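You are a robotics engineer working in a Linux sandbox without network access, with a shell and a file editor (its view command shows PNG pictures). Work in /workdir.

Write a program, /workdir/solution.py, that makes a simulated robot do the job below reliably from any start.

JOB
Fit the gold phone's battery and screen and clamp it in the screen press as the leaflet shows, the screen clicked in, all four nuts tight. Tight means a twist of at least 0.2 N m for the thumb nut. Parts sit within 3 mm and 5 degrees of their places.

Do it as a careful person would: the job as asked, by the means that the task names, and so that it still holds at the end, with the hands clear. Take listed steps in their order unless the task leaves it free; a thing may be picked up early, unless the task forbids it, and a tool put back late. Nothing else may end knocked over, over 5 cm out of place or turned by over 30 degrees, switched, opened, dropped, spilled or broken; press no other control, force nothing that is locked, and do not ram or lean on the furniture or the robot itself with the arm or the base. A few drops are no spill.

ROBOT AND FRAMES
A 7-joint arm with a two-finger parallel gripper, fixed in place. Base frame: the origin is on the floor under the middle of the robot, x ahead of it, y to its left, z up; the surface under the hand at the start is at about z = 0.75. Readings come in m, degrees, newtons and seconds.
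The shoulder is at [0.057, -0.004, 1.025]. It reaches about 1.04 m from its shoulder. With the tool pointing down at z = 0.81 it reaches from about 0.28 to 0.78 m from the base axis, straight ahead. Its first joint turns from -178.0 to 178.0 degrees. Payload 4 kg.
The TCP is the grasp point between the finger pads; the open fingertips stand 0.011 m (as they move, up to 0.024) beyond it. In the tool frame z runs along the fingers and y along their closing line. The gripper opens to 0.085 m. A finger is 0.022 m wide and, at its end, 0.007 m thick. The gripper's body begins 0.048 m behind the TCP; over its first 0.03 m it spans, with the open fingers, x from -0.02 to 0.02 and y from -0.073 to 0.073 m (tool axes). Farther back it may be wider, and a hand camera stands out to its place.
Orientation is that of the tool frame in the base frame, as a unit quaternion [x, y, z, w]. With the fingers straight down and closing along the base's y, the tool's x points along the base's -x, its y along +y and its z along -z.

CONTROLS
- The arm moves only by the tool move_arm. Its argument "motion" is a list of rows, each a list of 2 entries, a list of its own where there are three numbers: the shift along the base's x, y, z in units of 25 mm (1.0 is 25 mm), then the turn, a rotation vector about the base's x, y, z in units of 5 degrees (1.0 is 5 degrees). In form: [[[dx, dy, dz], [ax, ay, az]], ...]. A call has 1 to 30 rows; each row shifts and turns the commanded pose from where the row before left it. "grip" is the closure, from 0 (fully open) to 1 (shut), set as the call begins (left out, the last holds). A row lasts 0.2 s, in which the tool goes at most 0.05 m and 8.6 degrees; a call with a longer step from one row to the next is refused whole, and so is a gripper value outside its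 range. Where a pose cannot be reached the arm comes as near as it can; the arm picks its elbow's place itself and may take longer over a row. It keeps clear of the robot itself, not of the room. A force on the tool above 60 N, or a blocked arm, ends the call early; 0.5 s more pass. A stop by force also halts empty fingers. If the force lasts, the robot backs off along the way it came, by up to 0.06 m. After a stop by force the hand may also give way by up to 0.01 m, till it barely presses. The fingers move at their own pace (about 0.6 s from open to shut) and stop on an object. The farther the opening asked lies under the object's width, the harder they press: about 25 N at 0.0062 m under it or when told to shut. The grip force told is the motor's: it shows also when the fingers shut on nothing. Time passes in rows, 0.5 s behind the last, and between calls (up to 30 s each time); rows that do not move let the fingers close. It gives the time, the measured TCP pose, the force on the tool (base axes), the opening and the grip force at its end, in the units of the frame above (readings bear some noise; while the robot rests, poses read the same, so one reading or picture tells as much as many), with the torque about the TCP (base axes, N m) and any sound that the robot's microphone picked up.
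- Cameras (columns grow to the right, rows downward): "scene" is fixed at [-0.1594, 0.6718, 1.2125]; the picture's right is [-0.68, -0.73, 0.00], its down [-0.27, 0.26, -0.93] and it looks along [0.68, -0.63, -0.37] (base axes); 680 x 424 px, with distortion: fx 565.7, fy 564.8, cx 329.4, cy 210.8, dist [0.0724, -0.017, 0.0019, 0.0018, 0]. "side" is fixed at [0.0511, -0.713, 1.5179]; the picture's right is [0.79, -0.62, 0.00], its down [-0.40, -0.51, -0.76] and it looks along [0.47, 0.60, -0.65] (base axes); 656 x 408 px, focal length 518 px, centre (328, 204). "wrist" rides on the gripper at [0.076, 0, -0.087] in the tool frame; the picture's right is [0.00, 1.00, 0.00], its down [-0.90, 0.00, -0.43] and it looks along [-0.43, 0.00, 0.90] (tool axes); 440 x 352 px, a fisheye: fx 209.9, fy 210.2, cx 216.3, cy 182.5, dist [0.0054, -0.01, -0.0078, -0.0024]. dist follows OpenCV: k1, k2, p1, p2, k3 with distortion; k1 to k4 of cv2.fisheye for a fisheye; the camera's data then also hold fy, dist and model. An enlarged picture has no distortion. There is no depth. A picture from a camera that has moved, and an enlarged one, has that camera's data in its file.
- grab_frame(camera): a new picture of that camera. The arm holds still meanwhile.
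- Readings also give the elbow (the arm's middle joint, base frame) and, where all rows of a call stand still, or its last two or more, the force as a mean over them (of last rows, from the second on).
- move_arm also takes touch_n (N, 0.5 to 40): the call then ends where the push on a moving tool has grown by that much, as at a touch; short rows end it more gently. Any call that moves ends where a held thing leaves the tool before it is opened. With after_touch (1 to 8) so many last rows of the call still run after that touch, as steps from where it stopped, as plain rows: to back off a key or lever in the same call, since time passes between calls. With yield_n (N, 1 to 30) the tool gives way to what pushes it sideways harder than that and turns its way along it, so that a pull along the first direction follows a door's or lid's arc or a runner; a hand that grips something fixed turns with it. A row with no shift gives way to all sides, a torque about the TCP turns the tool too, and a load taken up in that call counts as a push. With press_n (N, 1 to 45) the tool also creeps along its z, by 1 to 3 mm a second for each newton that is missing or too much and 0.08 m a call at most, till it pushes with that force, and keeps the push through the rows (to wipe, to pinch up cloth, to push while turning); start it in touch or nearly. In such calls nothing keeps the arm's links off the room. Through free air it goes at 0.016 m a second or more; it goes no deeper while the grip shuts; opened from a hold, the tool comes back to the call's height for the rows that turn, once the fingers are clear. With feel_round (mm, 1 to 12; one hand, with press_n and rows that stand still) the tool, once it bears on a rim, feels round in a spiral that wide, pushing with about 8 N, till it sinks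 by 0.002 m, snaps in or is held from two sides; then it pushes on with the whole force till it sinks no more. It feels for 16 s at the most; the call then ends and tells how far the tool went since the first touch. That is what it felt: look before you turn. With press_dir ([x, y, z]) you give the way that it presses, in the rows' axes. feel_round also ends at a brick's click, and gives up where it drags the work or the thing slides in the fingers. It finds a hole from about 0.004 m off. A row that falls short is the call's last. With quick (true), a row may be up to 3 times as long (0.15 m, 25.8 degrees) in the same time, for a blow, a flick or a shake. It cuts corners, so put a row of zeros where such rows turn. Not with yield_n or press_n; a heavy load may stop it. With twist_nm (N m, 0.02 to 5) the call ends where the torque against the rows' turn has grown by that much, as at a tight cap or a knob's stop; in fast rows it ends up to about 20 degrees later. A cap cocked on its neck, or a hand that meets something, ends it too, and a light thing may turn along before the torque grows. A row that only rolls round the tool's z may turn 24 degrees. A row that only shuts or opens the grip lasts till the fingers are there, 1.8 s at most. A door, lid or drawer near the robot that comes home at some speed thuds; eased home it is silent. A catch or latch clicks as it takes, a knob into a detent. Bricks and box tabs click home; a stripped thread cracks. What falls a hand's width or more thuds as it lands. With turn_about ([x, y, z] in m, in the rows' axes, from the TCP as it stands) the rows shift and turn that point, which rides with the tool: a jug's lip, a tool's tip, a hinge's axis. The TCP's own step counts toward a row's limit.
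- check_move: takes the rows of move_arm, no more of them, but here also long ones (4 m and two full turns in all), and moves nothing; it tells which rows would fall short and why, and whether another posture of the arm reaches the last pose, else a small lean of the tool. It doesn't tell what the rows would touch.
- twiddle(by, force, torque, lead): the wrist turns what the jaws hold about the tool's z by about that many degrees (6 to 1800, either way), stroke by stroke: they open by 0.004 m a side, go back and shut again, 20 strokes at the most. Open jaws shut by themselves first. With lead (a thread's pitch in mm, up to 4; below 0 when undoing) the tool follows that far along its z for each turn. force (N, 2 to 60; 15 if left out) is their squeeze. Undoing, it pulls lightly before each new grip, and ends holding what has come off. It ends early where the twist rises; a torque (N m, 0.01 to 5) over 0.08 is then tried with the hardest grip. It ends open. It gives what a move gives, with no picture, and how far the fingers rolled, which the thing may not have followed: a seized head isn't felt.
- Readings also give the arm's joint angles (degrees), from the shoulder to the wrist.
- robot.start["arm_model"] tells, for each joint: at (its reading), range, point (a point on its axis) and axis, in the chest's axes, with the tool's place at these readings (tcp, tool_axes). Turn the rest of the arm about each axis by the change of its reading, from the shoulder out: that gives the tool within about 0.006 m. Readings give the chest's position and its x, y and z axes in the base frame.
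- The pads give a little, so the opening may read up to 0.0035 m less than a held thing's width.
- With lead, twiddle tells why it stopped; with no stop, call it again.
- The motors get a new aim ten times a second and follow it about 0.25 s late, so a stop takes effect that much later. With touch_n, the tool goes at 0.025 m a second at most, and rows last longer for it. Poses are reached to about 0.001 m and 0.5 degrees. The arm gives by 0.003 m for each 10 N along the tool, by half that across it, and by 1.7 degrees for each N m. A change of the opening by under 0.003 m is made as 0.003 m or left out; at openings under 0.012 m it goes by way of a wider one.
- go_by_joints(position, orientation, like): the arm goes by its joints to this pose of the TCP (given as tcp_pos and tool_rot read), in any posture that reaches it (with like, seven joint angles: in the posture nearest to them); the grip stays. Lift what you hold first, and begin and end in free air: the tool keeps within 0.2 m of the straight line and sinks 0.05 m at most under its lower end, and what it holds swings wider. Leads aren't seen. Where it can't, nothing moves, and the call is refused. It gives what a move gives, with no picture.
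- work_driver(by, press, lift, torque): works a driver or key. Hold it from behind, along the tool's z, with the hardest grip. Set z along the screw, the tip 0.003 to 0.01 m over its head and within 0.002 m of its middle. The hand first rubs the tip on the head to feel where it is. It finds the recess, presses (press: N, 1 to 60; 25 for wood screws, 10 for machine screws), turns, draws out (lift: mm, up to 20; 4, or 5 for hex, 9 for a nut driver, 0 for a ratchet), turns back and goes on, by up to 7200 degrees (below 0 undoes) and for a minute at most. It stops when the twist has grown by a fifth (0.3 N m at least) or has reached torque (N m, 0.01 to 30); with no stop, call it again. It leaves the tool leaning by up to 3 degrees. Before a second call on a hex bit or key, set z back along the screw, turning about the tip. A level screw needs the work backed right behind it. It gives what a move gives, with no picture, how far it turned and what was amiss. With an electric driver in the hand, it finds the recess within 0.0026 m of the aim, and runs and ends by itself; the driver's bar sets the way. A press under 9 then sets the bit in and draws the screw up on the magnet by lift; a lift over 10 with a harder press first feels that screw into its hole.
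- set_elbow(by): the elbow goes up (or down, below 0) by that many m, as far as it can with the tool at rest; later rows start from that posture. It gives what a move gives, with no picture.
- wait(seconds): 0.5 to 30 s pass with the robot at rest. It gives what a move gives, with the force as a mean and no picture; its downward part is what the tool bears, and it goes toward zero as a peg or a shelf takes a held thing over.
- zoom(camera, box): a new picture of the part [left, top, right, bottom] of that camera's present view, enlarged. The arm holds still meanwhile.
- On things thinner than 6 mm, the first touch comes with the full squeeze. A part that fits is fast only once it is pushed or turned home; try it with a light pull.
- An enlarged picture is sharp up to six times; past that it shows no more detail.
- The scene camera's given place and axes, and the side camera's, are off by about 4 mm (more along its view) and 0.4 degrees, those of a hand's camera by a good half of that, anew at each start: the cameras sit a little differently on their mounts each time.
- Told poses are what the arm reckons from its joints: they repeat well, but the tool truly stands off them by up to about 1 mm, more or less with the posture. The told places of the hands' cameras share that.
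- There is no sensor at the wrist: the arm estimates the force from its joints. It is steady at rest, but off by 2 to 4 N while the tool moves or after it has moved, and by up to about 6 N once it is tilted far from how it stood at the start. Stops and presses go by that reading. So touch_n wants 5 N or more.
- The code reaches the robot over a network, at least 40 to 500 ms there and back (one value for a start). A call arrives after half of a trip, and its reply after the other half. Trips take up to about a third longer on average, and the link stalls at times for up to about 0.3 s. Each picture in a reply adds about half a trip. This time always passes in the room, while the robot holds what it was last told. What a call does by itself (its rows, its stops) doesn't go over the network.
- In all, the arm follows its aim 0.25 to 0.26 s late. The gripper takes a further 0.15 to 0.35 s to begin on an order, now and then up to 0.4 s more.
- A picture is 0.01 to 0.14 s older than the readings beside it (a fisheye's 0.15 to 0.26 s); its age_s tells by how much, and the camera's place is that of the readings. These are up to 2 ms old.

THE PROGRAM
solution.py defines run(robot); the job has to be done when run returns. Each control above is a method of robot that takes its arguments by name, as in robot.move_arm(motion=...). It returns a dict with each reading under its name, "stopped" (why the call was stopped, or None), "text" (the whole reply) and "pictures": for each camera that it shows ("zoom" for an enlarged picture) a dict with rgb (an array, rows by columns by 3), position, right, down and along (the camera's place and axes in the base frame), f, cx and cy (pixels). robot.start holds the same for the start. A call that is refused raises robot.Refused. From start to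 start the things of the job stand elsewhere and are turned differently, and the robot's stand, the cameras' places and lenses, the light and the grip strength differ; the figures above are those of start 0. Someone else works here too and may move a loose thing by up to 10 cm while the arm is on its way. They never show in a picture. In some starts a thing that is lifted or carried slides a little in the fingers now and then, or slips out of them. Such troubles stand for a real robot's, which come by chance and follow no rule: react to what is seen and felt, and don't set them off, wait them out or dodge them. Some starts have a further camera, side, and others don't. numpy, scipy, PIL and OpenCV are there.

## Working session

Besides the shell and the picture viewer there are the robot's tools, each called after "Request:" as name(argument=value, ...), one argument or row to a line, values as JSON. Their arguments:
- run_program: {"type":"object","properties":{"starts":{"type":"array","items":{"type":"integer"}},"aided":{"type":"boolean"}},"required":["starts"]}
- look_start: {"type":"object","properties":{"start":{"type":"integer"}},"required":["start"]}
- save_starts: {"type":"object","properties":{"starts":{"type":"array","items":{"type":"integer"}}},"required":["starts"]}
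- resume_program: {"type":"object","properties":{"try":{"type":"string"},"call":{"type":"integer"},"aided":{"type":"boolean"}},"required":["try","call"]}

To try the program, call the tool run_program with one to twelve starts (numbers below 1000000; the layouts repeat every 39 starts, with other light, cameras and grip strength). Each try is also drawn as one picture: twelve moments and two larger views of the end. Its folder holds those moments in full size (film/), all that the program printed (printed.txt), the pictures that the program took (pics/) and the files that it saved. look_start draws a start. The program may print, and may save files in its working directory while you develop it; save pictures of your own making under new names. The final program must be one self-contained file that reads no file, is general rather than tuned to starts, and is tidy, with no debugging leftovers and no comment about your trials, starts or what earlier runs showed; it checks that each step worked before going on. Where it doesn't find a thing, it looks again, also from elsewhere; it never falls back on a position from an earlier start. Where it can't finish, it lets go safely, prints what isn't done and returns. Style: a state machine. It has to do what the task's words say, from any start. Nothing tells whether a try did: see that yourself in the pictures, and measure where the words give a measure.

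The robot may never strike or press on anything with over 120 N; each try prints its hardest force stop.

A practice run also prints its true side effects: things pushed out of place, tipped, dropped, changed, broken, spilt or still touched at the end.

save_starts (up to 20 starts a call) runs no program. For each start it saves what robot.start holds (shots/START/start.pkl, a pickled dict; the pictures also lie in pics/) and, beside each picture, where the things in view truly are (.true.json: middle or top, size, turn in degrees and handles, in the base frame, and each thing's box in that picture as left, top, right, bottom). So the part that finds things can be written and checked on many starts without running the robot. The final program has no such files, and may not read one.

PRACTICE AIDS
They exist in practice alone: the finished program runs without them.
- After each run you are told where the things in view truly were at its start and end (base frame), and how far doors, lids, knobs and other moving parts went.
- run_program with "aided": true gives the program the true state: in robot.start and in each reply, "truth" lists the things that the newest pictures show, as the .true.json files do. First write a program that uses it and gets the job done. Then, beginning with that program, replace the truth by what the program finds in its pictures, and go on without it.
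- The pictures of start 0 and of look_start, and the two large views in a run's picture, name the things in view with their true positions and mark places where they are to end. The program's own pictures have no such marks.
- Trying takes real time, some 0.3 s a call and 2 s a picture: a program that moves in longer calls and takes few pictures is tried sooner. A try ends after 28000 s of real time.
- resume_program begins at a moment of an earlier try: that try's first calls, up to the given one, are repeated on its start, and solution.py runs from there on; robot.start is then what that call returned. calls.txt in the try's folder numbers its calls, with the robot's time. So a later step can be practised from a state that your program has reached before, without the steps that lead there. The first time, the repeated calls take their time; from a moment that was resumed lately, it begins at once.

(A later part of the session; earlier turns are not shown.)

```bash
cd /workdir && cat src/p5_plan.py
```

```text
# ---------------------------------------------------------------- planning

TRAVEL_FLOOR = MAT_Z + 36.0
FREE_SPACE = 25.0
STANDOFF = 42.0


class Thing:
    """A part, loose on the bench or fitted. Till it is measured, it may lie anywhere on a line of sight."""

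    def __init__(self, kind, pose, sight=UP):
        self.kind, self.shape, self.pose, self.sight = kind, kind.shape, pose, sight
        self.measured = False

    @property
    def middle(self):
        return apply(self.pose, self.shape.middle)

    @property
    def corners(self):
        return apply(self.pose, self.shape.corners)

    @property
    def solids(self):
        return [planes @ inverse(self.pose) for planes in self.shape.solids]

    def distance_to(self, other):
        return clearance(self.pose, box_of(self.shape), apply(other.pose, other.shape.surface))

    def same_among(self, things, within):
        return [other for other in things if other.kind is self.kind and norm((other.middle - self.middle)[:2]) < within]


class Bench:
    """Where the press and the parts are believed to be."""

    def __init__(self, press):
        self.press = press
        self.fixed = apply(press, fixed_points())
        self.loose, self.fitted = [], []
        self.risers = {}  # for each flat kind, the top of the block on which it is laid out

    def others(self, thing):
        return [other for other in self.loose + self.fitted if other is not thing]

    def obstacles(self, without=None):
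        risers = [apply(top, grid(*(span(half - 9, 4) for half in kind.shape.size[:2] / 2)).reshape(-1, 3))
                  for kind, top in self.risers.items()]
        return np.vstack([self.fixed, *risers, *(apply(t.pose, t.shape.surface) for t in self.others(without))])

    def blockers(self, thing):
        """The solids that may stand between a camera and a thing."""
        studs = [prism(circle(3.2, x, y, 8), 0, STUD_HEIGHT) for x, y in STUDS]
        foot = thing.corners[:, 2].min()
        near = [other for other in self.others(thing)
                if norm(other.middle - thing.middle) < 150 and other.corners[:, 2].max() > foot + 8]
        return ([planes @ inverse(self.press) for planes in (LEAFLET, *studs)]
                + [planes for other in near for planes in other.solids])

    def floors(self, points):
        """The height of the bench top or the mat under each point."""
        x, y, _ = apply(inverse(self.press), points).T[..., None]
        on_mat = (x > MATS[:, 0]) & (x < MATS[:, 1]) & (y > MATS[:, 2]) & (y < MATS[:, 3])
        return np.where(on_mat.any(-1), MAT_Z, TABLE_Z)

    def resting(self, thing, pose):
        """A pose moved along a thing's line of sight onto the bench or onto what stands there, the highest first."""
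        points = self.obstacles(thing)
        poses = []
        for height in range(0, 70, 3):
            corners = apply(pose, thing.shape.corners)
            foot = self.floors(corners).max() + height
            pose = shift(*thing.sight * (foot - corners[:, 2].min()) / thing.sight[2]) @ pose
            bearing_points = points[np.abs(points[:, 2] - foot) <= 2, :2]
            away = cKDTree(apply(pose, thing.shape.surface * 0.8)[:, :2]).query(bearing_points, distance_upper_bound=3)
            if not poses or ((away[0] < 3).any() and pose[2, 3] > poses[0][2, 3] + 7):
                poses.insert(0, pose)
        return poses


def box_of(shape):
    return np.c_[shape.corners.min(0), shape.corners.max(0)].reshape(1, 6)


def lowest(pose, boxes):
    """The height of the lowest corner of some boxes."""
    return float((boxes.reshape(-1, 3, 2) * pose[2, :3, None]).min(2).sum(1).min() + pose[2, 3])


def points_near(points, centre, radius):
    return points[np.linalg.norm(points - centre, axis=1) < radius]


def clearance(pose, boxes, points):
    """The distance from some boxes to the nearest of some points, up to FREE_SPACE."""
    local = apply(inverse(pose), points)
    low, high = boxes[:, 0::2], boxes[:, 1::2]
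    near = local[((local > low.min(0) - FREE_SPACE) & (local < high.max(0) + FREE_SPACE)).all(1), None]
    outside = np.maximum(np.maximum(low - near, near - high), 0)
    return float(np.linalg.norm(outside, axis=-1).min(initial=FREE_SPACE))


def backed(tool, distance=STANDOFF):
    return tool @ shift(z=-distance)


def plan_route(bench, start, goal, gap, held=None, in_tool=None):
    """Corner poses of a way on which the hand, and what it holds, keeps off everything."""
    points, hand = bench.obstacles(held), hand_boxes(gap)

    def room(tool):
        bodies = [(tool, hand)] + ([(tool @ in_tool, box_of(held.shape))] if held else [])
        return min(min(clearance(pose, boxes, points), lowest(pose, boxes) - TRAVEL_FLOOR + FREE_SPACE)
                   for pose, boxes in bodies)

    def ways():
        yield [goal]
        for detour, rise in itertools.product((0, 80, 160, 260), (0, 25, 50, 80, 120)):
            level = max(start[2, 3], goal[2, 3]) + rise
            first, last = (raised(pose, level - pose[2, 3]) for pose in (start, goal))
            aside = shift(*bench.press[:3, 1] * detour)
            if detour:
                yield [aside @ first, aside @ last, goal]
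            yield [first, *([aside @ first, aside @ last] if detour else []), last, goal]

    ends = [(pose, room(pose) - 1.5) for pose in (start, goal)]

    def passable(tool):
        away = [norm(tool[:2, 3] - pose[:2, 3]) + norm(turn_vector(tool @ inverse(pose))) for pose, _ in ends]
        needed = min(12.0, *(there + distance / 5 for (_, there), distance in zip(ends, away)))
        return room(tool) >= needed and norm(wrist_of(tool)) < UPPER_ARM + FOREARM - 2

    for way in ways():
        if all(passable(tool) for a, b in zip([start] + way, way) for tool in poses_between(a, b, 12, 8)):
            return way
    raise Trouble("there is no free way for the hand")


def camera_at(eye, heading, lean=(0, 0, 0)):
    """The tool pose that brings the hand camera to a point."""
    return tool_pose(eye, heading, lean) @ shift(*-CAMERA_IN_TOOL[:3, 3])


def plan_views(bench, thing, roll_now, offset=0.0):
    """Two tool poses from which the hand camera sees a thing closely, from well apart."""
    target, outward = thing.middle, azimuth(thing.middle)
    points, blockers = bench.obstacles(), bench.blockers(thing)
    outline = apply(thing.pose, ring(slab(*thing.shape.size[:2] + 6), thing.shape.height))
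    outline = np.vstack([outline, (outline + np.roll(outline, 1, 0)) / 2, target + UP * thing.shape.height / 2])
    options = []
    for around, far, roll, lean in itertools.product(range(0, 360, 30), (0, 35, 70), span(120, 30), (0, 15, 30, -15)):
        sight = (turn(z=outward + around + offset) @ turn(y=23))[:3, 2]
        tool = camera_at(target + sight * (140 + 0.6 * thing.shape.radius + far), outward + roll,
                         lean_toward(outward, lean))
        off_axis = angle_between((tool @ CAMERA_IN_TOOL)[:3, 2], -sight)
        if off_axis < 42 - thing.shape.radius / 10 and reachable(tool):
            cost = far + abs(lean) + abs(roll - roll_now) / 8 + off_axis * thing.shape.radius / 40
            options.append((cost, sight, tool))
    chosen = []
    for _ in range(2):
        best = (np.inf, None, None)
        for cost, sight, tool in sorted(options, key=lambda option: option[0]):
            if cost >= best[0]:
                break
            if all(angle_between(sight, other) > 35 for _, other, _ in chosen):
                cost += 300 * hidden(outline, apply(tool, CAMERA_IN_TOOL[:3, 3]),
                                     blockers + hand_solids(tool, OPEN), 0.0).mean()
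                if cost < best[0] and clearance(tool, hand_boxes(OPEN), points) > 14:
                    best = (cost, sight, tool)
        if best[1] is None:
            raise Trouble("a part cannot be seen closely")
        chosen.append(best)
    return [tool for _, _, tool in chosen]


def plan_overlook(point, height):
    """A tool pose from which the hand camera looks down on a point, or from as near as the arm reaches."""
    outward = azimuth(point)
    for back, lean in itertools.product(range(0, 400, 30), (25, 15, 5, -5, 35)):
        tool = camera_at(point + UP * height - turn(z=outward)[:3, 0] * back, outward, lean_toward(outward, lean))
        if reachable(tool):
            return tool
    raise Trouble("the bench cannot be overlooked")


# How awkward a grasp is, the part's pose, the tool's pose on it, the width held and the opening on the way
# there, whether the part can be fitted as held, and whether the fingertips have to slide on what bears it.
Grasp = namedtuple("Grasp", "cost pose tool width opening final scrapes")
STEEPEST = 56.0
LIFT = 40.0
TIP_GAP = 0.8  # between the fingertips and what lies under them


def slant_of(tool):
    return angle_between(tool[:3, 2], -UP)


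def finger_room(tool, gap, points):
    """The hand's distance from the points that do not lie beyond its fingertips."""
    return clearance(tool, hand_boxes(gap), points[(points - tool[:3, 3]) @ tool[:3, 2] < tip_length(gap) + 0.3])


def rise_needed(bench, tool, gap, points):
    """How far the hand must rise for its fingertips to clear what lies just ahead of them."""
    tip = tip_length(gap)
    x, y, z = apply(inverse(tool), points).T
    ahead = (np.abs(x) < 13) & (np.abs(np.abs(y) - gap / 2 - 5) < 6) & (z > tip - 6)
    floor = bench.floors(apply(tool, ring(slab(28, gap + 26), tip))).max()
    return TIP_GAP + ((z[ahead] - tip) / tool[2, 2]).max(initial=floor - lowest(tool, hand_boxes(gap)[:4]))


def bite_of(tool, gap, surface):
    """How far the fingertips pass over both sides of a part. Nothing, if it is wider there than the gap."""
    x, y, z = apply(inverse(tool), surface).T
    depth = tip_length(gap) - z
    between = (np.abs(x) < 10) & (depth > 0) & (depth < 38)
    if np.abs(y[between]).max(initial=0) > gap / 2 + 2.5:
        return 0.0
    return min(depth[between & (side * y > gap / 2 - 2)].max(initial=0) for side in (-1, 1))


def handiest_rest(kind, in_tool):
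    """The index of the first way of lying into which the hand can turn a part that it holds."""
    slants = [slant_of(rest @ inverse(in_tool)) for rest in kind.rests]
    return next((index for index, slant in enumerate(slants) if slant <= STEEPEST + 4), len(slants))


def hand_settings(kind, thing_pose, fitting):
    """Ways to set the hand on a part, whatever is round it, as grasps.

    The jaws close square to the part or level with the bench. On a bar they may also be askew,
    as it swings into line when they shut."""
    for pinch, spin, lean in itertools.product(kind.pinches, kind.spins, span(174, 6)):
        pose = thing_pose @ turn(z=spin)
        point = np.add(pinch.point, UP * 11 * abs(np.sin(np.radians(lean))) * (abs(lean) <= kind.lean))
        for twist in span(52, 13) if kind is BAR else (0,):
            square = pose @ tool_pose(point, pinch.heading + twist) @ turn(y=lean)
            if square[2, 2] > -0.3:
                continue
            to_level = np.degrees(np.arctan(-square[2, 1] / square[2, 2]))
            for skew in span(12, 6) if kind is BAR else (0, to_level) if 0.3 < abs(to_level) < 28 else (0,):
                sine, cosine = np.abs(np.sin(np.radians([skew, twist]))), np.cos(np.radians([skew, twist]))
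                width = pinch.width * cosine[0] + min(kind.shape.height, 10) * sine[0]
                tool = square @ turn(x=skew) @ shift(z=pinch.depth + pinch.width / 2 * sine[0] - tip_length(width))
                final = fitting and pinch.cost < 10 and twist == 0 and abs(skew) < 3 and abs(lean) <= kind.lean
                cost = pinch.cost + abs(lean) + 2 * abs(twist) + 4 * abs(skew) + (0 if final else 50)
                yield Grasp(cost, turned_about(pose, square[:3, 3], pose[:3, 2] * twist), tool, width,
                            (width + 22 * sine[1]) / cosine[1], bool(final), False)


def plan_grasp(bench, thing, pose, target, roll_now, tried=()):
    """The best way to take a thing that lies in a pose and is to go to a target, or None.

    Tool poses that have been tried more than once are shunned."""
    kind, points = thing.kind, bench.obstacles(thing)
    here, there = points_near(points, pose[:3, 3], 380), points[points[:, 2] > target[2, 3] + 8]
    fitting = kind is not NUT or tilt_of(pose) < 1
    best = None
    for grasp in sorted(hand_settings(kind, pose, fitting), key=lambda setting: setting.cost):
        cost, _, tool, width, across, final, _ = grasp
        if best and cost >= best.cost:
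            break
        if slant_of(tool) > STEEPEST or not reachable(tool):
            continue
        rise = max(0.0, rise_needed(bench, tool, width, here))
        along_pads = UP - tool[2, 1] * tool[:3, 1]
        tool = shift(*along_pads * rise / along_pads[2]) @ tool
        surface, palm = apply(grasp.pose, thing.shape.surface), hand_boxes(width)[4:]
        bite = bite_of(tool, width, surface)
        if (bite < min(0.25 * thing.shape.height, 4) or lowest(tool, palm) < MAT_Z + 8
                or not all(reachable(way) for way in (tool, backed(tool), raised(tool, LIFT)))
                or clearance(tool, palm, surface) < 3):
            continue
        repeats = sum(norm(old[:3, 3] - tool[:3, 3]) < 3 and abs(old[:3, 1] @ tool[:3, 1]) > 0.9 for old in tried)
        cost += (slant_of(tool) / 4 + abs(wrist_roll(tool) - roll_now) / 15 + 2 * rise + 30 / bite
                 + 12 * handiest_rest(kind, inverse(tool) @ grasp.pose) + 60 * max(0, repeats - 1))
        if best and cost >= best.cost:
            continue
        if final:
            seat = target @ inverse(grasp.pose) @ tool
            room = finger_room(seat, width + 6, there) if reachable(seat) and reachable(raised(seat, 50)) else 0
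            final = room > 2
            cost += abs(wrist_roll(seat)) / 15 + 3 * max(0, 8 - room) if final else 50
        for slack, penalty in ((14, 0), (7, 20)):
            opening = min(across + slack, OPEN)
            room = min(finger_room(tool, width, here) + 1.5,
                       *(finger_room(backed(tool, back), opening, here) for back in (0, 20, STANDOFF)))
            total = cost + penalty + 4 * max(0, 6 - room) ** 2
            if room > 0.5 and (best is None or total < best.cost):
                best = Grasp(total, grasp.pose, tool, width, opening, final, rise > 0 and bite < 2.6)
    return best


def parking_poses(bench, thing, rest, points, now):
    """Poses in which a thing lies on its riser or on open, even ground, with a cost, the cheapest first."""
    if thing.kind in bench.risers:
        yield 0.0, bench.risers[thing.kind]
    spots = apply(bench.press, grid(span(340, 15), np.arange(-105, 200, 15), -PRESS_HEIGHT)).reshape(-1, 3)
    free = cKDTree(points[:, :2]).query(spots[:, :2])[0] - thing.shape.size[1] / 2
    costs = (np.linalg.norm(spots - now[:3, 3], axis=1) + np.linalg.norm(spots - bench.press[:3, 3], axis=1)) / 12
    costs += np.maximum(np.abs(np.linalg.norm((spots - SHOULDER)[:, :2], axis=1) - 480) - 130, 0)
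    costs += 40 + 2 * np.maximum(35 - free, 0)
    for index in [index for index in np.argsort(costs) if free[index] > 4]:
        for yaw in range(0, 360, 30):
            pose = level_pose(*spots[index], bearing(bench.press[:3, 0]) + yaw) @ rest @ shift(*-thing.shape.middle)
            rim = apply(pose, thing.shape.corners + 10 * unit(thing.shape.corners - thing.shape.middle))
            floors = bench.floors(rim)
            if not np.ptp(floors) and apply(inverse(bench.press), rim)[:, 1].max() < BENCH[3] - 30:
                yield costs[index], raised(pose, floors[0] - apply(pose, thing.shape.corners)[:, 2].min())


def plan_parking(bench, thing, in_tool, opening, now):
    """A tool pose that sets a held thing down with room for the next grasp, upright if the hand can lean that far."""
    kind, points = thing.kind, bench.obstacles(thing)
    index = handiest_rest(kind, in_tool)
    rest = (*kind.rests, placed(now @ in_tool, np.zeros(3)))[index]
    pinch = kind.pinches[0]
    best = (np.inf, None)
    for cost, pose in parking_poses(bench, thing, rest, points, now):
        if cost >= best[0]:
            break
        tool = pose @ inverse(in_tool)
        middle = apply(pose, thing.shape.middle)
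        if index:
            again = turned_about(tool, middle, UP * 180)
        else:
            again = pose @ tool_pose(pinch.point, pinch.heading) @ shift(z=pinch.depth - tip_length(pinch.width))
        agains = [way for way in (again, again @ turn(z=180)) if reachable(way) and reachable(backed(way))]
        if not agains or not all(reachable(way) for way in (tool, backed(tool), raised(tool, LIFT))):
            continue
        higher = points[points[:, 2] > apply(pose, thing.shape.corners)[:, 2].min() + 0.5]
        room = min(clearance(pose, box_of(thing.shape), higher), 2 * finger_room(raised(tool, 3), opening, higher),
                   2 * max(finger_room(way, opening, higher) for way in agains))
        cost += (FREE_SPACE - room) ** 2 / 2 + abs(wrist_roll(tool) - wrist_roll(now)) / 10
        if room > 4 and cost < best[0]:
            best = (cost, tool)
    if best[1] is None:
        raise Trouble("there is no room to put a part down")
    return best[1]


DRAG_GAP = 4.0


def plan_drag(bench, thing, roll_now):
    """Two tool poses: with the fingertips on top of a thing, and having drawn it into the open."""
    points, surface = points_near(bench.obstacles(thing), thing.middle, 400), apply(thing.pose, thing.shape.surface)
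    walls = cKDTree(points[points[:, 2] > surface[:, 2].min() + 1.5])
    ways = []
    for direction, length in itertools.product(range(0, 360, 15), (20, 40)):
        way = turn(z=bearing(bench.press[:3, 0]) + direction)[:3, 0] * length
        rooms = [walls.query(surface + way * share)[0] for share in (0.25, 0.5, 0.75, 1)]
        x, y, _ = apply(inverse(bench.press), thing.middle + way)
        ways.append((200 * np.mean(np.less(rooms, 2)) - min(rooms[-1].min(), 20) + max(0, y - 170, abs(x) - 340), way))
    hands = []
    for offset, roll, direction, lean in itertools.product(span(thing.shape.size[0] // 3, 10), span(135, 15),
                                                           range(0, 360, 45), (0, 15, 30)):
        spot = apply(thing.pose, thing.shape.middle + (offset, 0, 0))
        top = surface[np.linalg.norm((surface - spot)[:, :2], axis=1) < 10, 2].max(initial=spot[2])
        tool = backed(tool_pose((*spot[:2], top + lean / 5), azimuth(spot) + roll, lean_toward(direction, lean)),
                      tip_length(DRAG_GAP))
        if (lean or not direction) and reachable(tool) and reachable(raised(tool, LIFT)):
            hands.append((lean + 300 * abs(offset) / thing.shape.size[0] + abs(roll - roll_now) / 15, tool))
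    for _, way in sorted(ways, key=lambda option: option[0])[:8]:
        for _, tool in sorted(hands, key=lambda option: option[0]):
            sweep = [raised(tool, 20), *(shift(*way * share) @ tool for share in (0, 0.3, 0.6, 1))]
            if reachable(sweep[-1]) and all(finger_room(pose, DRAG_GAP, points) > 2 for pose in sweep):
                return tool, sweep[-1]
    raise Trouble(f"the {thing.kind.name} cannot be reached where it lies")


# ---------------------------------------------------------------- knowing the parts

SURE, LIKELY = 0.75, 0.5  # shares of a shape's edges that agree with the pictures


def spot_things(bench, pictures, kind):
    """Where things of a kind seem to lie, as (score, thing). A match on another loose part counts for less."""
    shape = kind.shape
    blockers = [planes @ inverse(bench.press) for planes in (LEAFLET, prism(LABEL, -1, 1))]
    blockers += [planes for thing in bench.fitted if thing.kind is kind for planes in thing.solids]
    foot = RISER_Z if kind in FLAT else TABLE_Z
    plane = raised(bench.press, foot + min(shape.height, 14) - bench.press[2, 3])
    yaws = (0,) if kind in (STOP, NUT) else range(0, 360, 6) if len(shape.patches) > 2 else range(-90, 90, 6)
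    spotted = []
    for score, pose, sight in Map(pictures, plane, BENCH + (-60, 60, -20, 60), blockers).spot(shape, yaws, 0.04, 16):
        thing = Thing(kind, raised(pose, foot - pose[2, 3]), sight)
        x, y, _ = apply(inverse(bench.press), thing.middle)
        if not (BENCH[0] < x < BENCH[1] and BENCH[2] < y < BENCH[3]):
            continue
        if kind is not STOP:
            nearest = sorted(pictures, key=lambda picture: norm(picture.eye - thing.middle))[:2]
            fits = [fit_edges(shape, thing.pose, [picture], (9, 9, 4, 1, 1, 9), (8, 5, 3, 1.5)) for picture in nearest]
            score = score ** 0.5 * max(fit.support * min(1, 1.4 * fit.in_view) for fit in fits)
        core = cKDTree(apply(pose, shape.surface * 0.85)[:, :2])
        taken = any(core.query(apply(other.pose, other.shape.surface * 0.7)[:, :2])[0].min() < 2 for other in bench.loose)
        spotted.append((score * (0.5 if taken else 1), thing))
    return spotted


def find_pose(bench, thing, pictures):
    """Fits a thing to close pictures, trying the ways in which it may lie near where it is believed to be."""
    kind, shape, blockers = thing.kind, thing.shape, bench.blockers(thing)
    level = level_pose(*thing.middle, bearing(thing.pose[:3, 0]))

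    def search(middles, changes, *more):
        guesses = [placed(level, middle) @ turn(z=yaw) @ change @ shift(*-shape.middle)
                   for middle, yaw, change in itertools.product(middles, kind.yaws, changes)]
        return best_fit(shape, [*guesses, *more], pictures, (10, 10, 6, 8, 8, 20), blockers)

    if kind in (STOP, NUT):
        middles = [coloured_middle(shape, thing.middle, pictures)]
        others = [[rest] for rest in kind.rests[1:]]
    else:
        middles = [apply(pose, shape.middle) for pose in bench.resting(thing, level @ shift(*-shape.middle))]
        others = [kind.rests[1:] + [turn(x, y) for x in span(45, 15) for y in span(24, 12)],
                  [level_pose(x, y, 0, yaw) for x in span(20, 10) for y in span(20, 10) for yaw in span(10, 10)]]
    fits = [search(middles, kind.rests[:1], thing.pose)]
    for changes in others:
        if kind is NUT or max(map(merit, fits)) < SURE:
            fits.append(search(middles, changes))
    # A nut's collar hardly shows against its head, so that poses with the collar up get an allowance.
    fit = max(fits, key=lambda fit: merit(fit) + 0.1 * (kind is NUT and tilt_of(fit.pose) > 120))
    if kind is STOP:
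        over = fit.pose @ shift(z=shape.height) @ turn(*unit((1, 1, 0)) * 180)
        if socket_evidence(over, pictures) > socket_evidence(fit.pose, pictures):
            return search([], [], over)
    return fit


def is_level(kind, pose, share=1.0):
    """Whether a pose is level within a share of what the pictures can tell."""
    return pose[2, 2] > 0 and (np.abs(np.degrees(pose[2, :2])) < np.multiply(kind.blur, share)).all()


def levelled(bench, thing, pose):
    """Takes the noise out of the pose of a thing that lies flat."""
    if not is_level(thing.kind, pose):
        return pose
    x, y, z = apply(pose, thing.shape.middle) - thing.shape.middle
    level = min((TABLE_Z, MAT_Z, RISER_Z, bench.press[2, 3]), key=lambda height: abs(height + 0.5 - z))
    return level_pose(x, y, level if abs(level + 0.5 - z) < 1.6 else z - 0.3, bearing(pose[:3, 0]))


def find_in_hand(thing, in_tool, picture):
    """The pose of a held thing in the tool, which may have slid between the pads. None if it is not seen."""
    shape, expected = thing.shape, picture.tool @ in_tool
    closing = np.abs(in_tool[1, :3])
    guesses = [picture.tool @ shift(z=slide) @ in_tool for slide in (0, 5)]
    fit = best_fit(shape, guesses, [picture], np.r_[4 - 3.9 * closing, 0.2 + 4 * closing], anchor=expected)
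    change = inverse(expected) @ fit.pose
    if change[2, 3] > -max(1.5, thing.kind.blur[0] / 3) and is_level(thing.kind, change, 0.6):
        fit = fit_edges(shape, expected, [picture], (*(4 - 3.9 * closing[:2]), 0.02, 0.02, 0.02, 0.2))
    return inverse(picture.tool) @ fit.pose if fit.support > LIKELY else None
```

```bash
cd /workdir && cat src/p6_job.py
```

```text
# ---------------------------------------------------------------- the job

TIGHT = 0.3  # N m, with a margin over the 0.2 that is asked
PITCH = 1.0
NUT_DOWN = 39.5  # the height of a tight nut's foot over the press
MOST_ATTEMPTS = 30  # grasps and troubles in one step
MOST_SETBACKS = 5  # parts that have to be fitted anew

# What to do, with what, and where on the press. The battery and the screen are placed on the phone's body.
Step = namedtuple("Step", "action kind place")
STEPS = (
    *(Step("fit", STOP, level_pose(*peg, 0, bearing(-sign) - 45) @ shift(8, 8)) for peg, sign in zip(PEGS, SIGNS)),
    Step("fit", PAD, shift()),
    Step("fit", BODY, shift(z=5)),
    Step("fit", BATTERY, shift(-8, 7.3, 3)),
    Step("fit", SCREEN, shift(z=8)),
    Step("click in", SCREEN, shift(z=7.2)),
    Step("fit", CUSHION, shift(z=13.5)),
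    Step("fit", PLATE, shift(z=19.5)),
    *(Step("fit", BAR, level_pose(x, 0, 28.5, 90)) for x in STUDS[:2, 0]),
    *(Step(action, NUT, shift(*stud, z)) for stud in STUDS for action, z in (("fit", 45.5), ("run down", 44.8))),
    Step("tighten", NUT, shift()),
)


class Job:
    """A state machine. Each state is a method that returns the next one; a Trouble leads to recovery."""

    def __init__(self, robot):
        self.arm = Arm(robot)
        self.steps = list(STEPS)
        self.bench = self.press = None
        self.thing = self.grasp = self.in_tool = None
        self.unloaded = self.arm.force
        self.attempts = self.surveys = self.insertions = self.setbacks = 0
        self.phantoms, self.tried = [], []

    def run(self):
        state = self.find_press
        while state:
            try:
                hopeless = self.attempts >= MOST_ATTEMPTS or self.setbacks > MOST_SETBACKS
                state = self.give_up() if hopeless else state()
            except Trouble as trouble:
                print(f"Trouble: {trouble}")
                self.attempts += 1
                state = self.recover

    # Helpers

    def fitted(self, kind):
        return [thing for thing in self.bench.fitted if thing.kind is kind]

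    @property
    def target(self):
        """Where the present step's part belongs. A nut is turned so that the wrist has room to screw it on."""
        _, kind, place = self.steps[0]
        pose = (self.fitted(BODY)[0].pose if kind in (BATTERY, SCREEN) else self.bench.press) @ place
        return level_pose(*pose[:3, 3], azimuth(pose[:3, 3]) + 115) if kind is NUT else pose

    def go(self, goal):
        held = self.thing if self.in_tool is not None else None
        route = plan_route(self.bench, self.arm.aim, goal, self.arm.gap, held, self.in_tool)
        self.arm.move(*route, step=22 if held else 45)

    def withdraw(self):
        """Backs the open fingers off a part and rises over the studs."""
        clear = backed(self.arm.aim, 25)
        self.arm.move(clear, raised(clear, max(self.bench.press[2, 3] + STUD_HEIGHT + 42 - clear[2, 3], 10)), step=20)

    def measure(self, thing):
        """Finds a thing's pose from two close views."""
        self.arm.grip(OPEN)
        self.arm.raise_elbow()
        places = [thing.pose] + ([] if thing.measured else self.bench.resting(thing, thing.pose))
        corners, pictures = np.vstack([apply(pose, thing.shape.corners) for pose in places]), []
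        for view in plan_views(self.bench, thing, wrist_roll(self.arm.aim), 11 * self.attempts):
            self.go(view)
            pictures.append(self.arm.zoom(corners, 12 if thing.measured else 20))
        fit = find_pose(self.bench, thing, pictures)
        if fit.support < LIKELY or fit.in_view < 0.3:
            thing.measured = False
            self.phantoms.append(thing)
            raise Trouble(f"the {thing.kind.name} is not seen where it was expected")
        thing.pose, thing.measured = levelled(self.bench, thing, fit.pose), True

    def in_place(self, thing):
        offs = [inverse(self.target) @ thing.pose @ turn(z=spin) for spin in thing.kind.spins]
        turned = 0 if thing.kind is NUT else min(norm(turn_vector(off)) for off in offs)
        return norm(offs[0][:2, 3]) < 2.2 and abs(offs[0][2, 3]) < 2.3 and turned < 4.5

    def check_hold(self):
        if not self.arm.holds:
            raise Trouble(f"the {self.thing.kind.name} is not in the fingers")

    def step_done(self):
        self.steps.pop(0)
        self.attempts, self.thing, self.tried = 0, None, []
        return self.choose

    def accept(self):
        """Counts the present part as fitted."""
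        thing = self.thing
        thing.pose = level_pose(*thing.pose[:2, 3], self.target[2, 3], bearing(thing.pose[:3, 0]))
        self.bench.loose.remove(thing)
        self.bench.fitted.append(thing)
        return self.step_done()

    def step_back(self):
        """Takes back the step that fitted the last part."""
        self.setbacks += 1
        self.steps = list(STEPS[-len(self.steps) - 1:])
        self.thing = self.bench.fitted.pop()
        self.bench.loose.append(self.thing)

    # States that find things

    def find_press(self):
        """Finds the press roughly, by its label between the two mats, and takes the bench top as grey."""
        arm, aside = self.arm, (0, -30, 30, -60, 60)[self.attempts % 5]
        arm.grip(OPEN)
        arm.unwind(turned_about(tool_pose((450, 0, 1060), 0, lean_toward(0, 22)), SHOULDER, UP * aside))
        wide = arm.look()
        area = Map([wide], level_pose(0, 0, TABLE_Z + PRESS_HEIGHT, aside), (200, 1000, -600, 600), step=3.0)
        fits = []
        for score, pose in area.spot(PRESS, range(0, 360, 6), 0.05, 4):
            picture = arm.zoom(apply(pose, PRESS.corners), 20)
            guesses = [turned_about(pose, apply(pose, (88, 0, 0)), UP * yaw) for yaw in span(8, 4)]
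            fit = best_fit(PRESS, guesses, [picture], (10, 10, 0.05, 0.02, 0.02, 10))
            fits.append((fit.support + score, fit.pose))
        if not fits:
            raise Trouble("the press is not in sight")
        self.press = max(fits, key=lambda fit: fit[0])[1]
        self.press = level_pose(*self.press[:2, 3], TABLE_Z + PRESS_HEIGHT, bearing(self.press[:3, 0]))
        bench_top = wide.colours(apply(self.press, grid(span(90, 3), span(45, 3) + 120, -PRESS_HEIGHT)))
        arm.gain = arm.gain * 128 / np.median(bench_top, axis=(0, 1))
        return self.calibrate

    def calibrate(self):
        """Measures the press exactly, and with it how the hand camera sits on its mount."""
        arm, centre = self.arm, self.press[:3, 3]
        outward, pictures = azimuth(centre), []
        for roll, direction, lean, offset in ((100, 0, 0, 40), (90, 0, 25, 0), (0, 90, 25, 0),
                                              (-90, 90, 25, 0), (-100, 0, 0, 40), (-90, -90, 25, 80)):
            arm.move(camera_at(centre + UP * 230, outward + roll, lean_toward(outward + direction, lean)) @ shift(offset))
            pictures.append(arm.zoom(apply(self.press, SCREWS), 18))
        mount, press, agreeing = calibrate(pictures, self.press)
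        if agreeing < 12:
            arm.gain = np.ones(3, np.float32)
            raise Trouble("the press's screws were not found")
        arm.mount, self.bench = mount, Bench(press)
        return self.survey

    def survey(self):
        """Looks over the whole bench, each time from other places, for the parts that are still needed."""
        bench, pictures = self.bench, []
        self.arm.grip(OPEN)
        aside = turn(z=137 * self.surveys)[:3, 0] * min(self.surveys, 1) * 35
        for x, y in ((0, -10), (-270, -80), (-270, 200), (0, 200), (270, 200), (270, -80)):
            self.go(plan_overlook(apply(bench.press, aside + (x, y, 0)), 270))
            pictures.append(self.arm.look())
        known, bench.loose = bench.loose, []
        for kind in KINDS:
            needed = sum(step.action == "fit" and step.kind is kind for step in self.steps)
            spotted = spot_things(bench, pictures, kind) if needed else []
            spotted.sort(key=lambda spot: -spot[0] * 0.7 ** len(spot[1].same_among(self.phantoms, 25)))
            for _, thing in spotted[:needed]:
                if kind in FLAT and not self.surveys:
                    bench.risers[kind] = thing.pose
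                thing.pose = bench.resting(thing, thing.pose)[0]
                bench.loose.append(next((old for old in thing.same_among(known, 9) if old.measured), thing))
        self.surveys += 1
        return self.choose

    def choose(self):
        """Takes up the leaflet's next step."""
        if not self.steps:
            return self.finish
        action, kind, _ = self.steps[0]
        if action != "fit":
            return {"click in": self.click_in, "run down": self.run_down, "tighten": self.tighten}[action]
        things = [thing for thing in self.bench.loose if thing.kind is kind]
        if not things:
            raise Trouble(f"no {kind.name} is in sight")
        things.sort(key=lambda thing: norm(thing.middle - self.target[:3, 3]))
        self.thing = things[self.attempts // 3 % len(things)]
        return self.locate

    def locate(self):
        """Measures the chosen part, after any corner stop close by whose turn is not known yet."""
        thing = self.thing
        for other in self.bench.loose:
            if other is not thing and other.kind is STOP and not other.measured and thing.distance_to(other) < 20:
                self.measure(other)
        return self.inspect

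    def inspect(self):
        """Sees how the part lies. Once it lies in its place, the step is done."""
        self.measure(self.thing)
        return self.accept() if self.in_place(self.thing) else self.plan

    # States that move a part

    def plan(self):
        """Chooses the grasp. A part that cannot be had where it lies is first drawn away from there."""
        self.attempts += 1
        thing = self.thing
        failures = sum(norm((tool[:3, 3] - thing.middle)[:2]) < thing.shape.radius + 15 for tool in self.tried)
        self.grasp = plan_grasp(self.bench, thing, thing.pose, self.target, wrist_roll(self.arm.aim), self.tried)
        return self.pick if self.grasp and failures < 4 else self.drag

    def drag(self):
        arm, thing = self.arm, self.thing
        self.tried = []
        start, end = plan_drag(self.bench, thing, wrist_roll(arm.aim))
        arm.grip(DRAG_GAP)
        self.go(raised(start, LIFT))
        self.unloaded = arm.force
        if arm.feel(raised(start, 5), 7, 5) or arm.feel(raised(start, -10), 6, 1.5):
            arm.load(7, self.unloaded)
            arm.feel(shift(*(end - start)[:3, 3]) @ arm.aim, 20, 3)
        thing.pose, thing.sight, thing.measured = shift(*(end - start)[:3, 3] * 0.8) @ thing.pose, UP, False
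        self.withdraw()
        return self.inspect

    def pick(self):
        arm, thing, grasp = self.arm, self.thing, self.grasp
        arm.grip(grasp.opening)
        self.tried.append(grasp.tool)
        self.go(backed(grasp.tool))
        fit = fit_edges(thing.shape, thing.pose, [arm.zoom(thing.corners)], (2, 2, 0.3, 0.5, 0.5, 3),
                        blockers=self.bench.blockers(thing))
        if fit.in_view > 0.2 and (fit.support < 0.4 or norm(fit.pose[:3, 3] - thing.pose[:3, 3]) > 3):
            raise Trouble(f"the {thing.kind.name} no longer lies where it was measured")
        growth = tip_length(grasp.width) - tip_length(grasp.opening)
        if arm.feel(grasp.tool, 8, 5) or (grasp.scrapes and arm.feel(raised(grasp.tool, -growth - 8), 5, 1)):
            short = (arm.tool - grasp.tool)[2, 3] + growth
            if short > 3 + growth / 2:
                raise Trouble(f"the fingers met something on their way to the {thing.kind.name}")
            arm.move(raised(grasp.tool, short + 3), raised(grasp.tool, short + (-0.4 if grasp.scrapes else TIP_GAP)))
        arm.settle()
        miss = inverse(arm.tool) @ grasp.tool
        arm.grip(grasp.width - thing.kind.squeeze)
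        self.in_tool = shift(miss[0, 3], 0, miss[2, 3]) @ inverse(grasp.tool) @ grasp.pose
        self.check_hold()
        self.insertions = 0
        arm.move(raised(arm.aim, LIFT), step=15)
        self.check_hold()
        return self.carry if grasp.final and abs(arm.gap - grasp.width) < 4 else self.park

    def park(self):
        """Puts the held part down where it can be taken well."""
        arm, thing = self.arm, self.thing
        seen = find_in_hand(thing, self.in_tool, arm.zoom(apply(arm.tool @ self.in_tool, thing.shape.corners)))
        self.in_tool = self.in_tool if seen is None else seen
        opening = min(arm.gap + 12, OPEN)
        tool = plan_parking(self.bench, thing, self.in_tool, opening, arm.aim)
        self.go(raised(tool, LIFT))
        if not arm.feel(raised(tool, 10), 7, 5):
            arm.feel(raised(tool, -12), 6, 1.5)
        self.check_hold()
        thing.pose, thing.sight, thing.measured, self.in_tool = tool @ self.in_tool, UP, False, None
        arm.grip(opening)
        self.withdraw()
        return self.inspect

    def carry(self):
        """Brings the part over its place and sees how it sits in the fingers."""
        arm, thing = self.arm, self.thing
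        height = self.bench.press[2, 3] + (30 if thing.kind is STOP else STUD_HEIGHT + 14) - self.target[2, 3]
        self.go(raised(self.target @ inverse(self.in_tool), height))
        self.check_hold()
        seen = find_in_hand(thing, self.in_tool, arm.zoom(apply(arm.tool @ self.in_tool, thing.shape.corners)))
        if seen is None or slant_of(self.target @ inverse(seen)) > thing.kind.lean + 12:
            raise Trouble(f"the {thing.kind.name} sits badly in the fingers")
        self.in_tool = seen
        return self.insert

    def insert(self):
        """Lowers a flat part as far as the fingers allow, any other till it bears or has felt its way in."""
        arm, kind = self.arm, self.thing.kind
        seat = self.target @ inverse(self.in_tool)
        arm.align(raised(seat, self.bench.press[2, 3] + kind.entry + 5 - self.target[2, 3]))
        self.unloaded = arm.force
        if kind in FLAT:
            seat = raised(seat, max(0.7, rise_needed(self.bench, seat, arm.gap, self.bench.obstacles(self.thing))))
            arm.feel(seat, 6, 1.5)
        elif arm.feel(raised(seat, -6), 6, 1.5) and arm.holds and arm.tool[2, 3] - seat[2, 3] > 1.8:
            arm.press(18, feel_round=3, press_dir=[0, 0, -1])
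            arm.load(2, self.unloaded)
        if not arm.holds:
            return self.release
        if arm.tool[2, 3] - seat[2, 3] > 4:
            return self.try_again
        return self.start_thread if kind is NUT else self.release

    def try_again(self):
        self.insertions += 1
        self.arm.move(raised(self.arm.aim, 25), step=10)
        if self.insertions > 2:
            raise Trouble(f"the {self.thing.kind.name} does not go into its place")
        return self.carry

    def start_thread(self):
        """Gives a nut its first turn, and tries with a light pull whether the thread has caught."""
        arm = self.arm
        arm.load(5, self.unloaded)
        arm.screw((arm.tool @ self.in_tool)[:3, 3], 240, PITCH)
        arm.load(0, self.unloaded)
        if not arm.feel(raised(arm.aim, 8), 6, 0.7):
            return self.try_again
        arm.load(0, self.unloaded)
        self.release()
        return self.accept()

    def release(self):
        self.thing.pose, self.thing.sight, self.thing.measured, self.in_tool = self.target, UP, True, None
        self.arm.grip(self.arm.gap + 6)
        self.withdraw()
        return self.inspect

    # States that work on fitted parts

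    def click_in(self):
        """Presses the middle of the screen, harder and harder, till it is heard to snap home."""
        arm = self.arm
        touch = tool_pose(apply(self.target, (0, 0, SCREEN.shape.height + 1 + tip_length(24))),
                          bearing(-self.bench.press[:3, 1]))
        arm.grip(24)
        self.go(raised(touch, 45))
        arm.move(raised(touch, 5), step=15)
        arm.settle()
        self.unloaded = arm.force
        arm.feel(raised(touch, -8), 6, 1.0)
        for force in range(8, 30, 4):
            if "heard: snap" not in arm.heard:
                arm.load(force, self.unloaded)
        arm.load(1, self.unloaded)
        self.withdraw()
        if "heard: snap" in arm.heard:
            return self.step_done()
        self.step_back()
        self.measure(self.thing)
        return self.plan

    def turn_nut(self, nut, degrees):
        """Turns a nut on its stud, clockwise if above zero. Tells whether it has become tight."""
        arm = self.arm
        tool = tool_pose(nut.pose[:3, 3] + UP * (5 + tip_length(26)), azimuth(nut.middle) + 70)
        arm.grip(38)
        arm.raise_elbow()
        self.go(raised(tool, 35))
        arm.align(raised(tool, 18), 0.4)
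        if arm.feel(tool, 8, 4):
            raise Trouble("the fingers met something on their way to a nut")
        stopped = arm.call("twiddle", by=degrees, lead=PITCH * np.sign(degrees), torque=TIGHT, force=20) or ""
        arm.take_aim_from_tool()
        nut.pose = raised(nut.pose, max((arm.tool - tool)[2, 3], self.bench.press[2, 3] + NUT_DOWN - nut.pose[2, 3]))
        return "torque asked for" in stopped

    def run_down(self):
        """Spins the newest nut down to the bar, and feels on its top whether it has gone that far."""
        arm, nut = self.arm, self.fitted(NUT)[-1]
        self.turn_nut(nut, 1800)
        above = raised(arm.aim, 22)
        arm.move(above, step=20)
        arm.grip(14)
        arm.feel(raised(above, -20), 6, 1.5)
        height = arm.tool[2, 3] - tip_length(14) - nut.shape.height - self.bench.press[2, 3]
        self.withdraw()
        if abs(height - NUT_DOWN) < 3:
            return self.step_done()
        nut.pose = self.target
        return self.take_off

    def take_off(self):
        """Undoes a nut that has not gone down its stud, to fit it anew."""
        arm = self.arm
        self.step_back()
        self.turn_nut(self.thing, -1800)
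        arm.grip(0)
        self.in_tool = inverse(tool_pose(UP * (5 + tip_length(26)), 0))
        arm.move(raised(arm.aim, LIFT), step=10)
        self.check_hold()
        return self.park

    def tighten(self):
        """Tightens the nuts crosswise, a little at a time, till all four hold in two rounds running."""
        nuts = [self.fitted(NUT)[index] for index in (0, 3, 1, 2)]
        tight_in_a_row = 0
        for nut in nuts * 8:
            tight_in_a_row = tight_in_a_row + 1 if self.turn_nut(nut, 280) else 0
            self.withdraw()
            if tight_in_a_row == 7:
                return self.step_done()
        raise Trouble("the nuts do not become tight")

    # States that end the job or save it

    def recover(self):
        """Gets the hand free and empty, and looks at the bench anew."""
        arm = self.arm
        arm.settle()
        arm.take_aim_from_tool()
        if self.bench is None:
            return self.find_press
        if self.in_tool is not None and arm.holds:
            arm.move(raised(arm.aim, 10))
            return self.park
        thing, lost = self.thing, self.in_tool is not None
        if lost:
            thing.sight = UP
            thing.pose = self.bench.resting(thing, arm.tool @ self.in_tool)[0]
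        if thing:
            thing.measured = False
        self.thing, self.in_tool = thing if lost else None, None
        arm.grip(arm.gap + 6)
        self.withdraw()
        return self.inspect if lost else self.survey

    def finish(self):
        self.arm.move(tool_pose(SHOULDER + (380, 0, 0), 0))
        print("The phone is assembled and clamped, and all four nuts are tight.")

    def give_up(self):
        """Sets down what is held, clears the bench and tells what is left."""
        arm = self.arm
        try:
            arm.take_aim_from_tool()
            if arm.holds:
                arm.feel(raised(arm.aim, TABLE_Z + 20 - arm.aim[2, 3]), 6, 3)
                arm.grip(arm.gap + 8)
            arm.move(raised(backed(arm.aim, 25), 20), raised(backed(arm.aim, 25), 100), step=20)
        except Trouble as trouble:
            print(f"Trouble: {trouble}")
        print("Not done: " + ", ".join(f"{step.action} {step.kind.name}" for step in self.steps))


def run(robot):
    Job(robot).run()
```

```bash
cd /workdir && cat dev/mk.sh dev/hooks.py dev/x_common.py dev/x1.py dev/ed.py dev/lg.sh dev/ev.sh; wc dev/*
```

```text
#!/bin/bash
# usage: mk.sh [extra script] [run call] : dev build (logging hooks); with run+call: loads the job state saved at that call
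cd /workdir; (cat src/p[1-6]*.py dev/spy.py; if [ -n "$2" ]; then python - <<X
import pickle
o=open('runs/$2/states.pkl','rb')
while True:
    S=pickle.load(o)
    if S['n']==$3: break
print("STATE='%s'"%pickle.dumps(S).hex())
X
else echo "STATE=''"; fi; cat dev/hooks.py $1) > solution.py; python -m py_compile solution.py
_Job = Job
def _kind_of(shape): return ([k for k, v in globals().items() if isinstance(v, Kind) and v.shape is shape and k.isupper()] or ['PRESS'])[0]
def _keep(tag, pics, **k):
    J = CUR[0]
    with open('fits.pkl', 'ab') as o:
        b = J.bench
        pickle.dump(dict(tag=tag, n=J.arm.robot.n, pics=[(p.meta, p.gap) for p in pics], mount=J.arm.mount, gain=J.arm.gain, press=b and b.press, truth=J.arm.robot.truth,
                         risers=b and {_kind_of(k.shape): p for k, p in b.risers.items()}, loose=b and [(_kind_of(t.shape), t.pose) for t in b.loose], fitted=b and [(_kind_of(t.shape), t.pose) for t in b.fitted], **k), o)
CUR = [None]
def _P(): return CUR[0].bench.press
_fp = find_pose
def find_pose(bench, thing, pictures):
    t = time.process_time(); f = _fp(bench, thing, pictures)
    _keep('pose', pictures, kind=_kind_of(thing.shape), prior=thing.pose, sight=thing.sight, pose=f.pose, support=f.support, in_view=f.in_view, state=CUR[0].now)
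    say('  POSE', thing.kind.name, 'prior', pp(thing.pose, _P()), '->', pp(f.pose, _P()), '%.2f %.2f %.1fs' % (f.support, f.in_view, time.process_time() - t)); return f
_fh = find_in_hand
def find_in_hand(thing, in_tool, picture, *a):
    r = _fh(thing, in_tool, picture, *a)
    _keep('hand', [picture], kind=_kind_of(thing.shape), in_tool=in_tool, seen=r, state=CUR[0].now)
    say('  HAND', thing.kind.name, None if r is None else pp(r, in_tool)); return r
_st = spot_things
def spot_things(bench, pictures, kind):
    r = _st(bench, pictures, kind)
    if kind is NUT: _keep('survey', pictures)
    say('  SPOT', kind.name, ' '.join('%.2f@%.0f,%.0f' % (s, *apply(inverse(_P()), t.middle)[:2]) for s, t in r[:6])); return r
_pg = plan_grasp
def plan_grasp(*a):
    t = time.process_time(); g = _pg(*a)
    say('  GRASP', g and '%s w%.0f/%.0f c%.0f %s%s' % (pp(g.tool @ turn(x=180), g.pose), g.width, g.opening, g.cost, 'F' * bool(g.final), 'S' * bool(g.scrapes)), '%.1fs' % (time.process_time() - t)); return g
_cal = calibrate
def calibrate(pictures, press):
    r = _cal(pictures, press); _keep('cal', pictures, guess=press, result=r); say('  CAL', pp(r[0]), pp(r[1]), 'guess', pp(press, r[1]), r[2]); CUR[0].arm.robot.frame = r[1]; return r
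def _dump(J, name):
    b = J.bench
    if b is None: return
    T = lambda t: (_kind_of(t.shape), t.pose, t.measured, t is J.thing)
    with open('states.pkl', 'ab') as o:
        pickle.dump(dict(n=J.arm.robot.n, state=name, mount=J.arm.mount, gain=J.arm.gain, press=b.press, risers={_kind_of(k.shape): p for k, p in b.risers.items()}, loose=[T(t) for t in b.loose], fitted=[T(t) for t in b.fitted],
                         left=len(J.steps), grasp=J.grasp and (*J.grasp[:2], tuple(J.grasp[2]), *J.grasp[3:]), in_tool=J.in_tool, surveys=J.surveys, unloaded=J.unloaded), o)
def _load(J, S):
    J.arm.mount, J.arm.gain = S['mount'], S['gain']; b = J.bench = Bench(S['press']); J.arm.robot.frame = b.press
    b.risers = {globals()[k]: p for k, p in S['risers'].items()}
    for lst, key in ((b.loose, 'loose'), (b.fitted, 'fitted')):
        for k, pose, m, cur in S[key]:
            t = Thing(globals()[k], pose); t.measured = m; lst.append(t)
            if cur: J.thing = t
    J.steps = list(STEPS[len(STEPS) - S['left']:]); J.in_tool = S['in_tool']; J.surveys = S['surveys']; J.unloaded = S['unloaded']
    if S['grasp']: g = S['grasp']; J.grasp = Grasp(*g[:2], Pinch(*g[2]), *g[3:])
def _wrap(name):
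    f = getattr(Job, name)
    def g(self):
        self.now = name; _dump(self, name)
        say('==', name, self.steps and f'{self.steps[0].action} {self.steps[0].kind.name} [{len(STEPS) - len(self.steps)}]', f'after #{self.arm.robot.n}')
        if name == 'insert': say('  SEAT', pp(self.target @ inverse(self.in_tool) @ turn(x=180), _P()))
        try:
            r = BEFORE(self, name)
            return r() if r else f(self)
        except Trouble as e:
            say('!! TROUBLE in', name, e); raise
    setattr(Job, name, g)
STATES = 'find_press calibrate survey locate plan pick park carry insert try_again start_thread release inspect click_in run_down tighten recover finish give_up drag take_off'.split()
for _n in STATES:
    if hasattr(Job, _n): _wrap(_n)
def BEFORE(J, name): return None
def run(robot):
    spy = Spy(robot); J = CUR[0] = Job(spy); spy.bias = J.arm.bias
    if STATE:
        S = pickle.loads(bytes.fromhex(STATE)); _load(J, S); first = getattr(J, S['state']); real = J.find_press
        J.find_press = first
    try: J.run()
    except SystemExit: pass
    except Exception:
        say(traceback.format_exc()); print(traceback.format_exc()[-600:])
    say('END cpu', time.process_time())
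X0 = {0: 0.4568, 1: 0.4222, 2: 0.3875, 3: 0.5399, 4: 0.4883, 5: 0.3922, 6: 0.4537, 7: 0.4237, 8: 0.4148, 9: 0.3771, 10: 0.4495, 11: 0.4649, 12: 0.3688, 13: 0.3008, 14: 0.3358, 15: 0.3736, 16: 0.3517, 17: 0.4204, 18: 0.4402, 19: 0.4522}
def which(J):
    x = J.arm.robot.start['tcp_pos'][0]; k = min(X0, key=lambda k: abs(X0[k] - x)); return k if abs(X0[k] - x) < 4e-4 else None
MOST_ATTEMPTS = 16
CAP = 3000
_print = print
def print(*a, **k):
    if 'file' in k or not str(a[0]).startswith('Trouble'): _print(*[x if 'file' in k else str(x)[:70] for x in a], **k)
DONE = set()
def once(*key):
    if key in DONE: return False
    DONE.add(key); return True
def drop(J, seed=0, lo=0.0):
    arm = J.arm; k = J.thing.kind; rng = np.random.default_rng([seed, which(J) or 0, len(J.steps)])
    goal = raised(J.target @ inverse(J.in_tool), J.bench.press[2, 3] + (30 if k is STOP else 62) - J.target[2, 3])
    rows = arm.rows_through(plan_route(J.bench, arm.aim, goal, arm.gap, J.thing, J.in_tool), 22)
    n = max(0, int(len(rows) * rng.uniform(lo, 1.0)) - 3)
    if n: arm.call('move_arm', motion=rows[:n][:30])
    arm.call('move_arm', motion=rows[n:n + 5], grip=float(max(0, 1 - (arm.gap + 5) / OPEN)))
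    raise Trouble('synthetic drop')
def BEFORE(J, name):
    if J.arm.reading['clock'] > CAP and name in ('locate', 'survey'): raise SystemExit
    return TRIAL(J, name, which(J))
def TRIAL(J, name, w):
    if w in (2, 3, 4, 7, 10, 11, 13):
        if name == 'carry' and once('drop', len(J.steps)): drop(J)
        if name in ('run_down', 'tighten'): return J.step_done
    if w == 14:
        if name == 'plan' and J.thing.kind is not BODY and once('drag', J.thing.kind): return J.drag
        if name == 'insert' and J.thing.kind is SCREEN and once('off'): J.in_tool = J.in_tool @ shift(1.5, 0)
        if name == 'run_down' and once('takeoff'): return J.take_off
        if name == 'tighten': return J.step_done
def sub(f,*pairs):
    p='/workdir/src/'+[x for x in __import__('os').listdir('/workdir/src') if x.startswith(f)][0]; s=open(p).read()
    for a,b in zip(pairs[::2],pairs[1::2]):
        if isinstance(a,tuple):
            i=s.index(a[0]); j=s.index(a[1],i) if a[1] else len(s); s=s[:i]+b+s[j:]
        else:
            assert s.count(a)==1,(s.count(a),a); s=s.replace(a,b)
    open(p,'w').write(s)
#!/bin/bash
# usage: lg.sh run [pattern] : brief log
grep -E "${2:-POSE|HAND|TROUBLE|CAL|SEAT|TOUCH|STOP:}" runs/$1/log.txt | sed -E 's/move_arm motion=//; s/ Tz[-0-9.]+//; s/ q3=.*q7=[-0-9]+//; s/corner //; s/silicone //; s/phone //;s/-0\.0\b/0/g; s/\.0\b//g' | cut -c1-${3:-170}
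#!/bin/bash
# usage: ev.sh run start-pattern lines [extra pattern] : events only
dev/lg.sh $1 "POSE|HAND|TROUBLE|GRASP|== (park|try_again)|feel_round|$2${4:+|$4}" 400 | awk "/$2/{f=1} f" | sed -E 's/thumb //; s/clamp //; s/ prior \([^)]*\) ->//; s/ after.*//; s/ lead=1 torque=0.3 force=20 t[0-9.]+//; s/ press_n.*-1\] t[0-9.]+/ FR/; s/ t[0-9.]+ \(/ (/; s/stopped in row [0-9]+//; s/ [0-9.]+s$//; s/Pinch.point=//; s/, heading.*cost=[0-9.]+.//; s/np.float64//; s/, /,/g' | cut -c1-115 | head -$3
    2     9   133 dev/all.py
   26    61  2041 dev/ba0.py
   47   138  2793 dev/base0.py
   40   113  2464 dev/cal1.py
   13    31   819 dev/e1.py
   41    89  2122 dev/e2.py
   25    78  1859 dev/e3.py
   11    23   957 dev/e4.py
   18    59  1383 dev/e5.py
    8    28   400 dev/ed.py
    3    65   496 dev/ev.sh
   28   112  1614 dev/g1.py
   12    41   748 dev/g2.py
   74   537  4656 dev/hooks.py
    3    32   281 dev/lg.sh
   50   181  3934 dev/m1.py
   18    49   992 dev/m1a.py
   33   154  2505 dev/m1b.py
   23    82  1276 dev/m1c.py
   24    84  1648 dev/m1d.py
   11    61   460 dev/mk.sh
   11    40   538 dev/mont.py
   22    61  1546 dev/ortho0.py
   15    43   688 dev/s1.py
   13    32   611 dev/s2.py
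   40   335  2763 dev/spy.py
   55   220  4022 dev/t1.py
   10    33   503 dev/t2.py
   11    23   501 dev/t3.py
    8    42   557 dev/t4.py
   15    80   958 dev/tr.py
   76   340  4807 dev/util.py
   11    45   755 dev/v1.py
   13    34   739 dev/v2.py
    6    22   344 dev/v3.py
    9    35   686 dev/v4.py
    9    43   502 dev/v5.py
    8    30   493 dev/v6.py
    9    31   614 dev/v7.py
    9    47   580 dev/v8.py
   16   138  1314 dev/v9.py
    9    77   536 dev/x1.py
   23   200  1381 dev/x_common.py
    2     9    63 dev/x_survey.py
   10    38   531 dev/zs.py
  920  4025 59613 total
```

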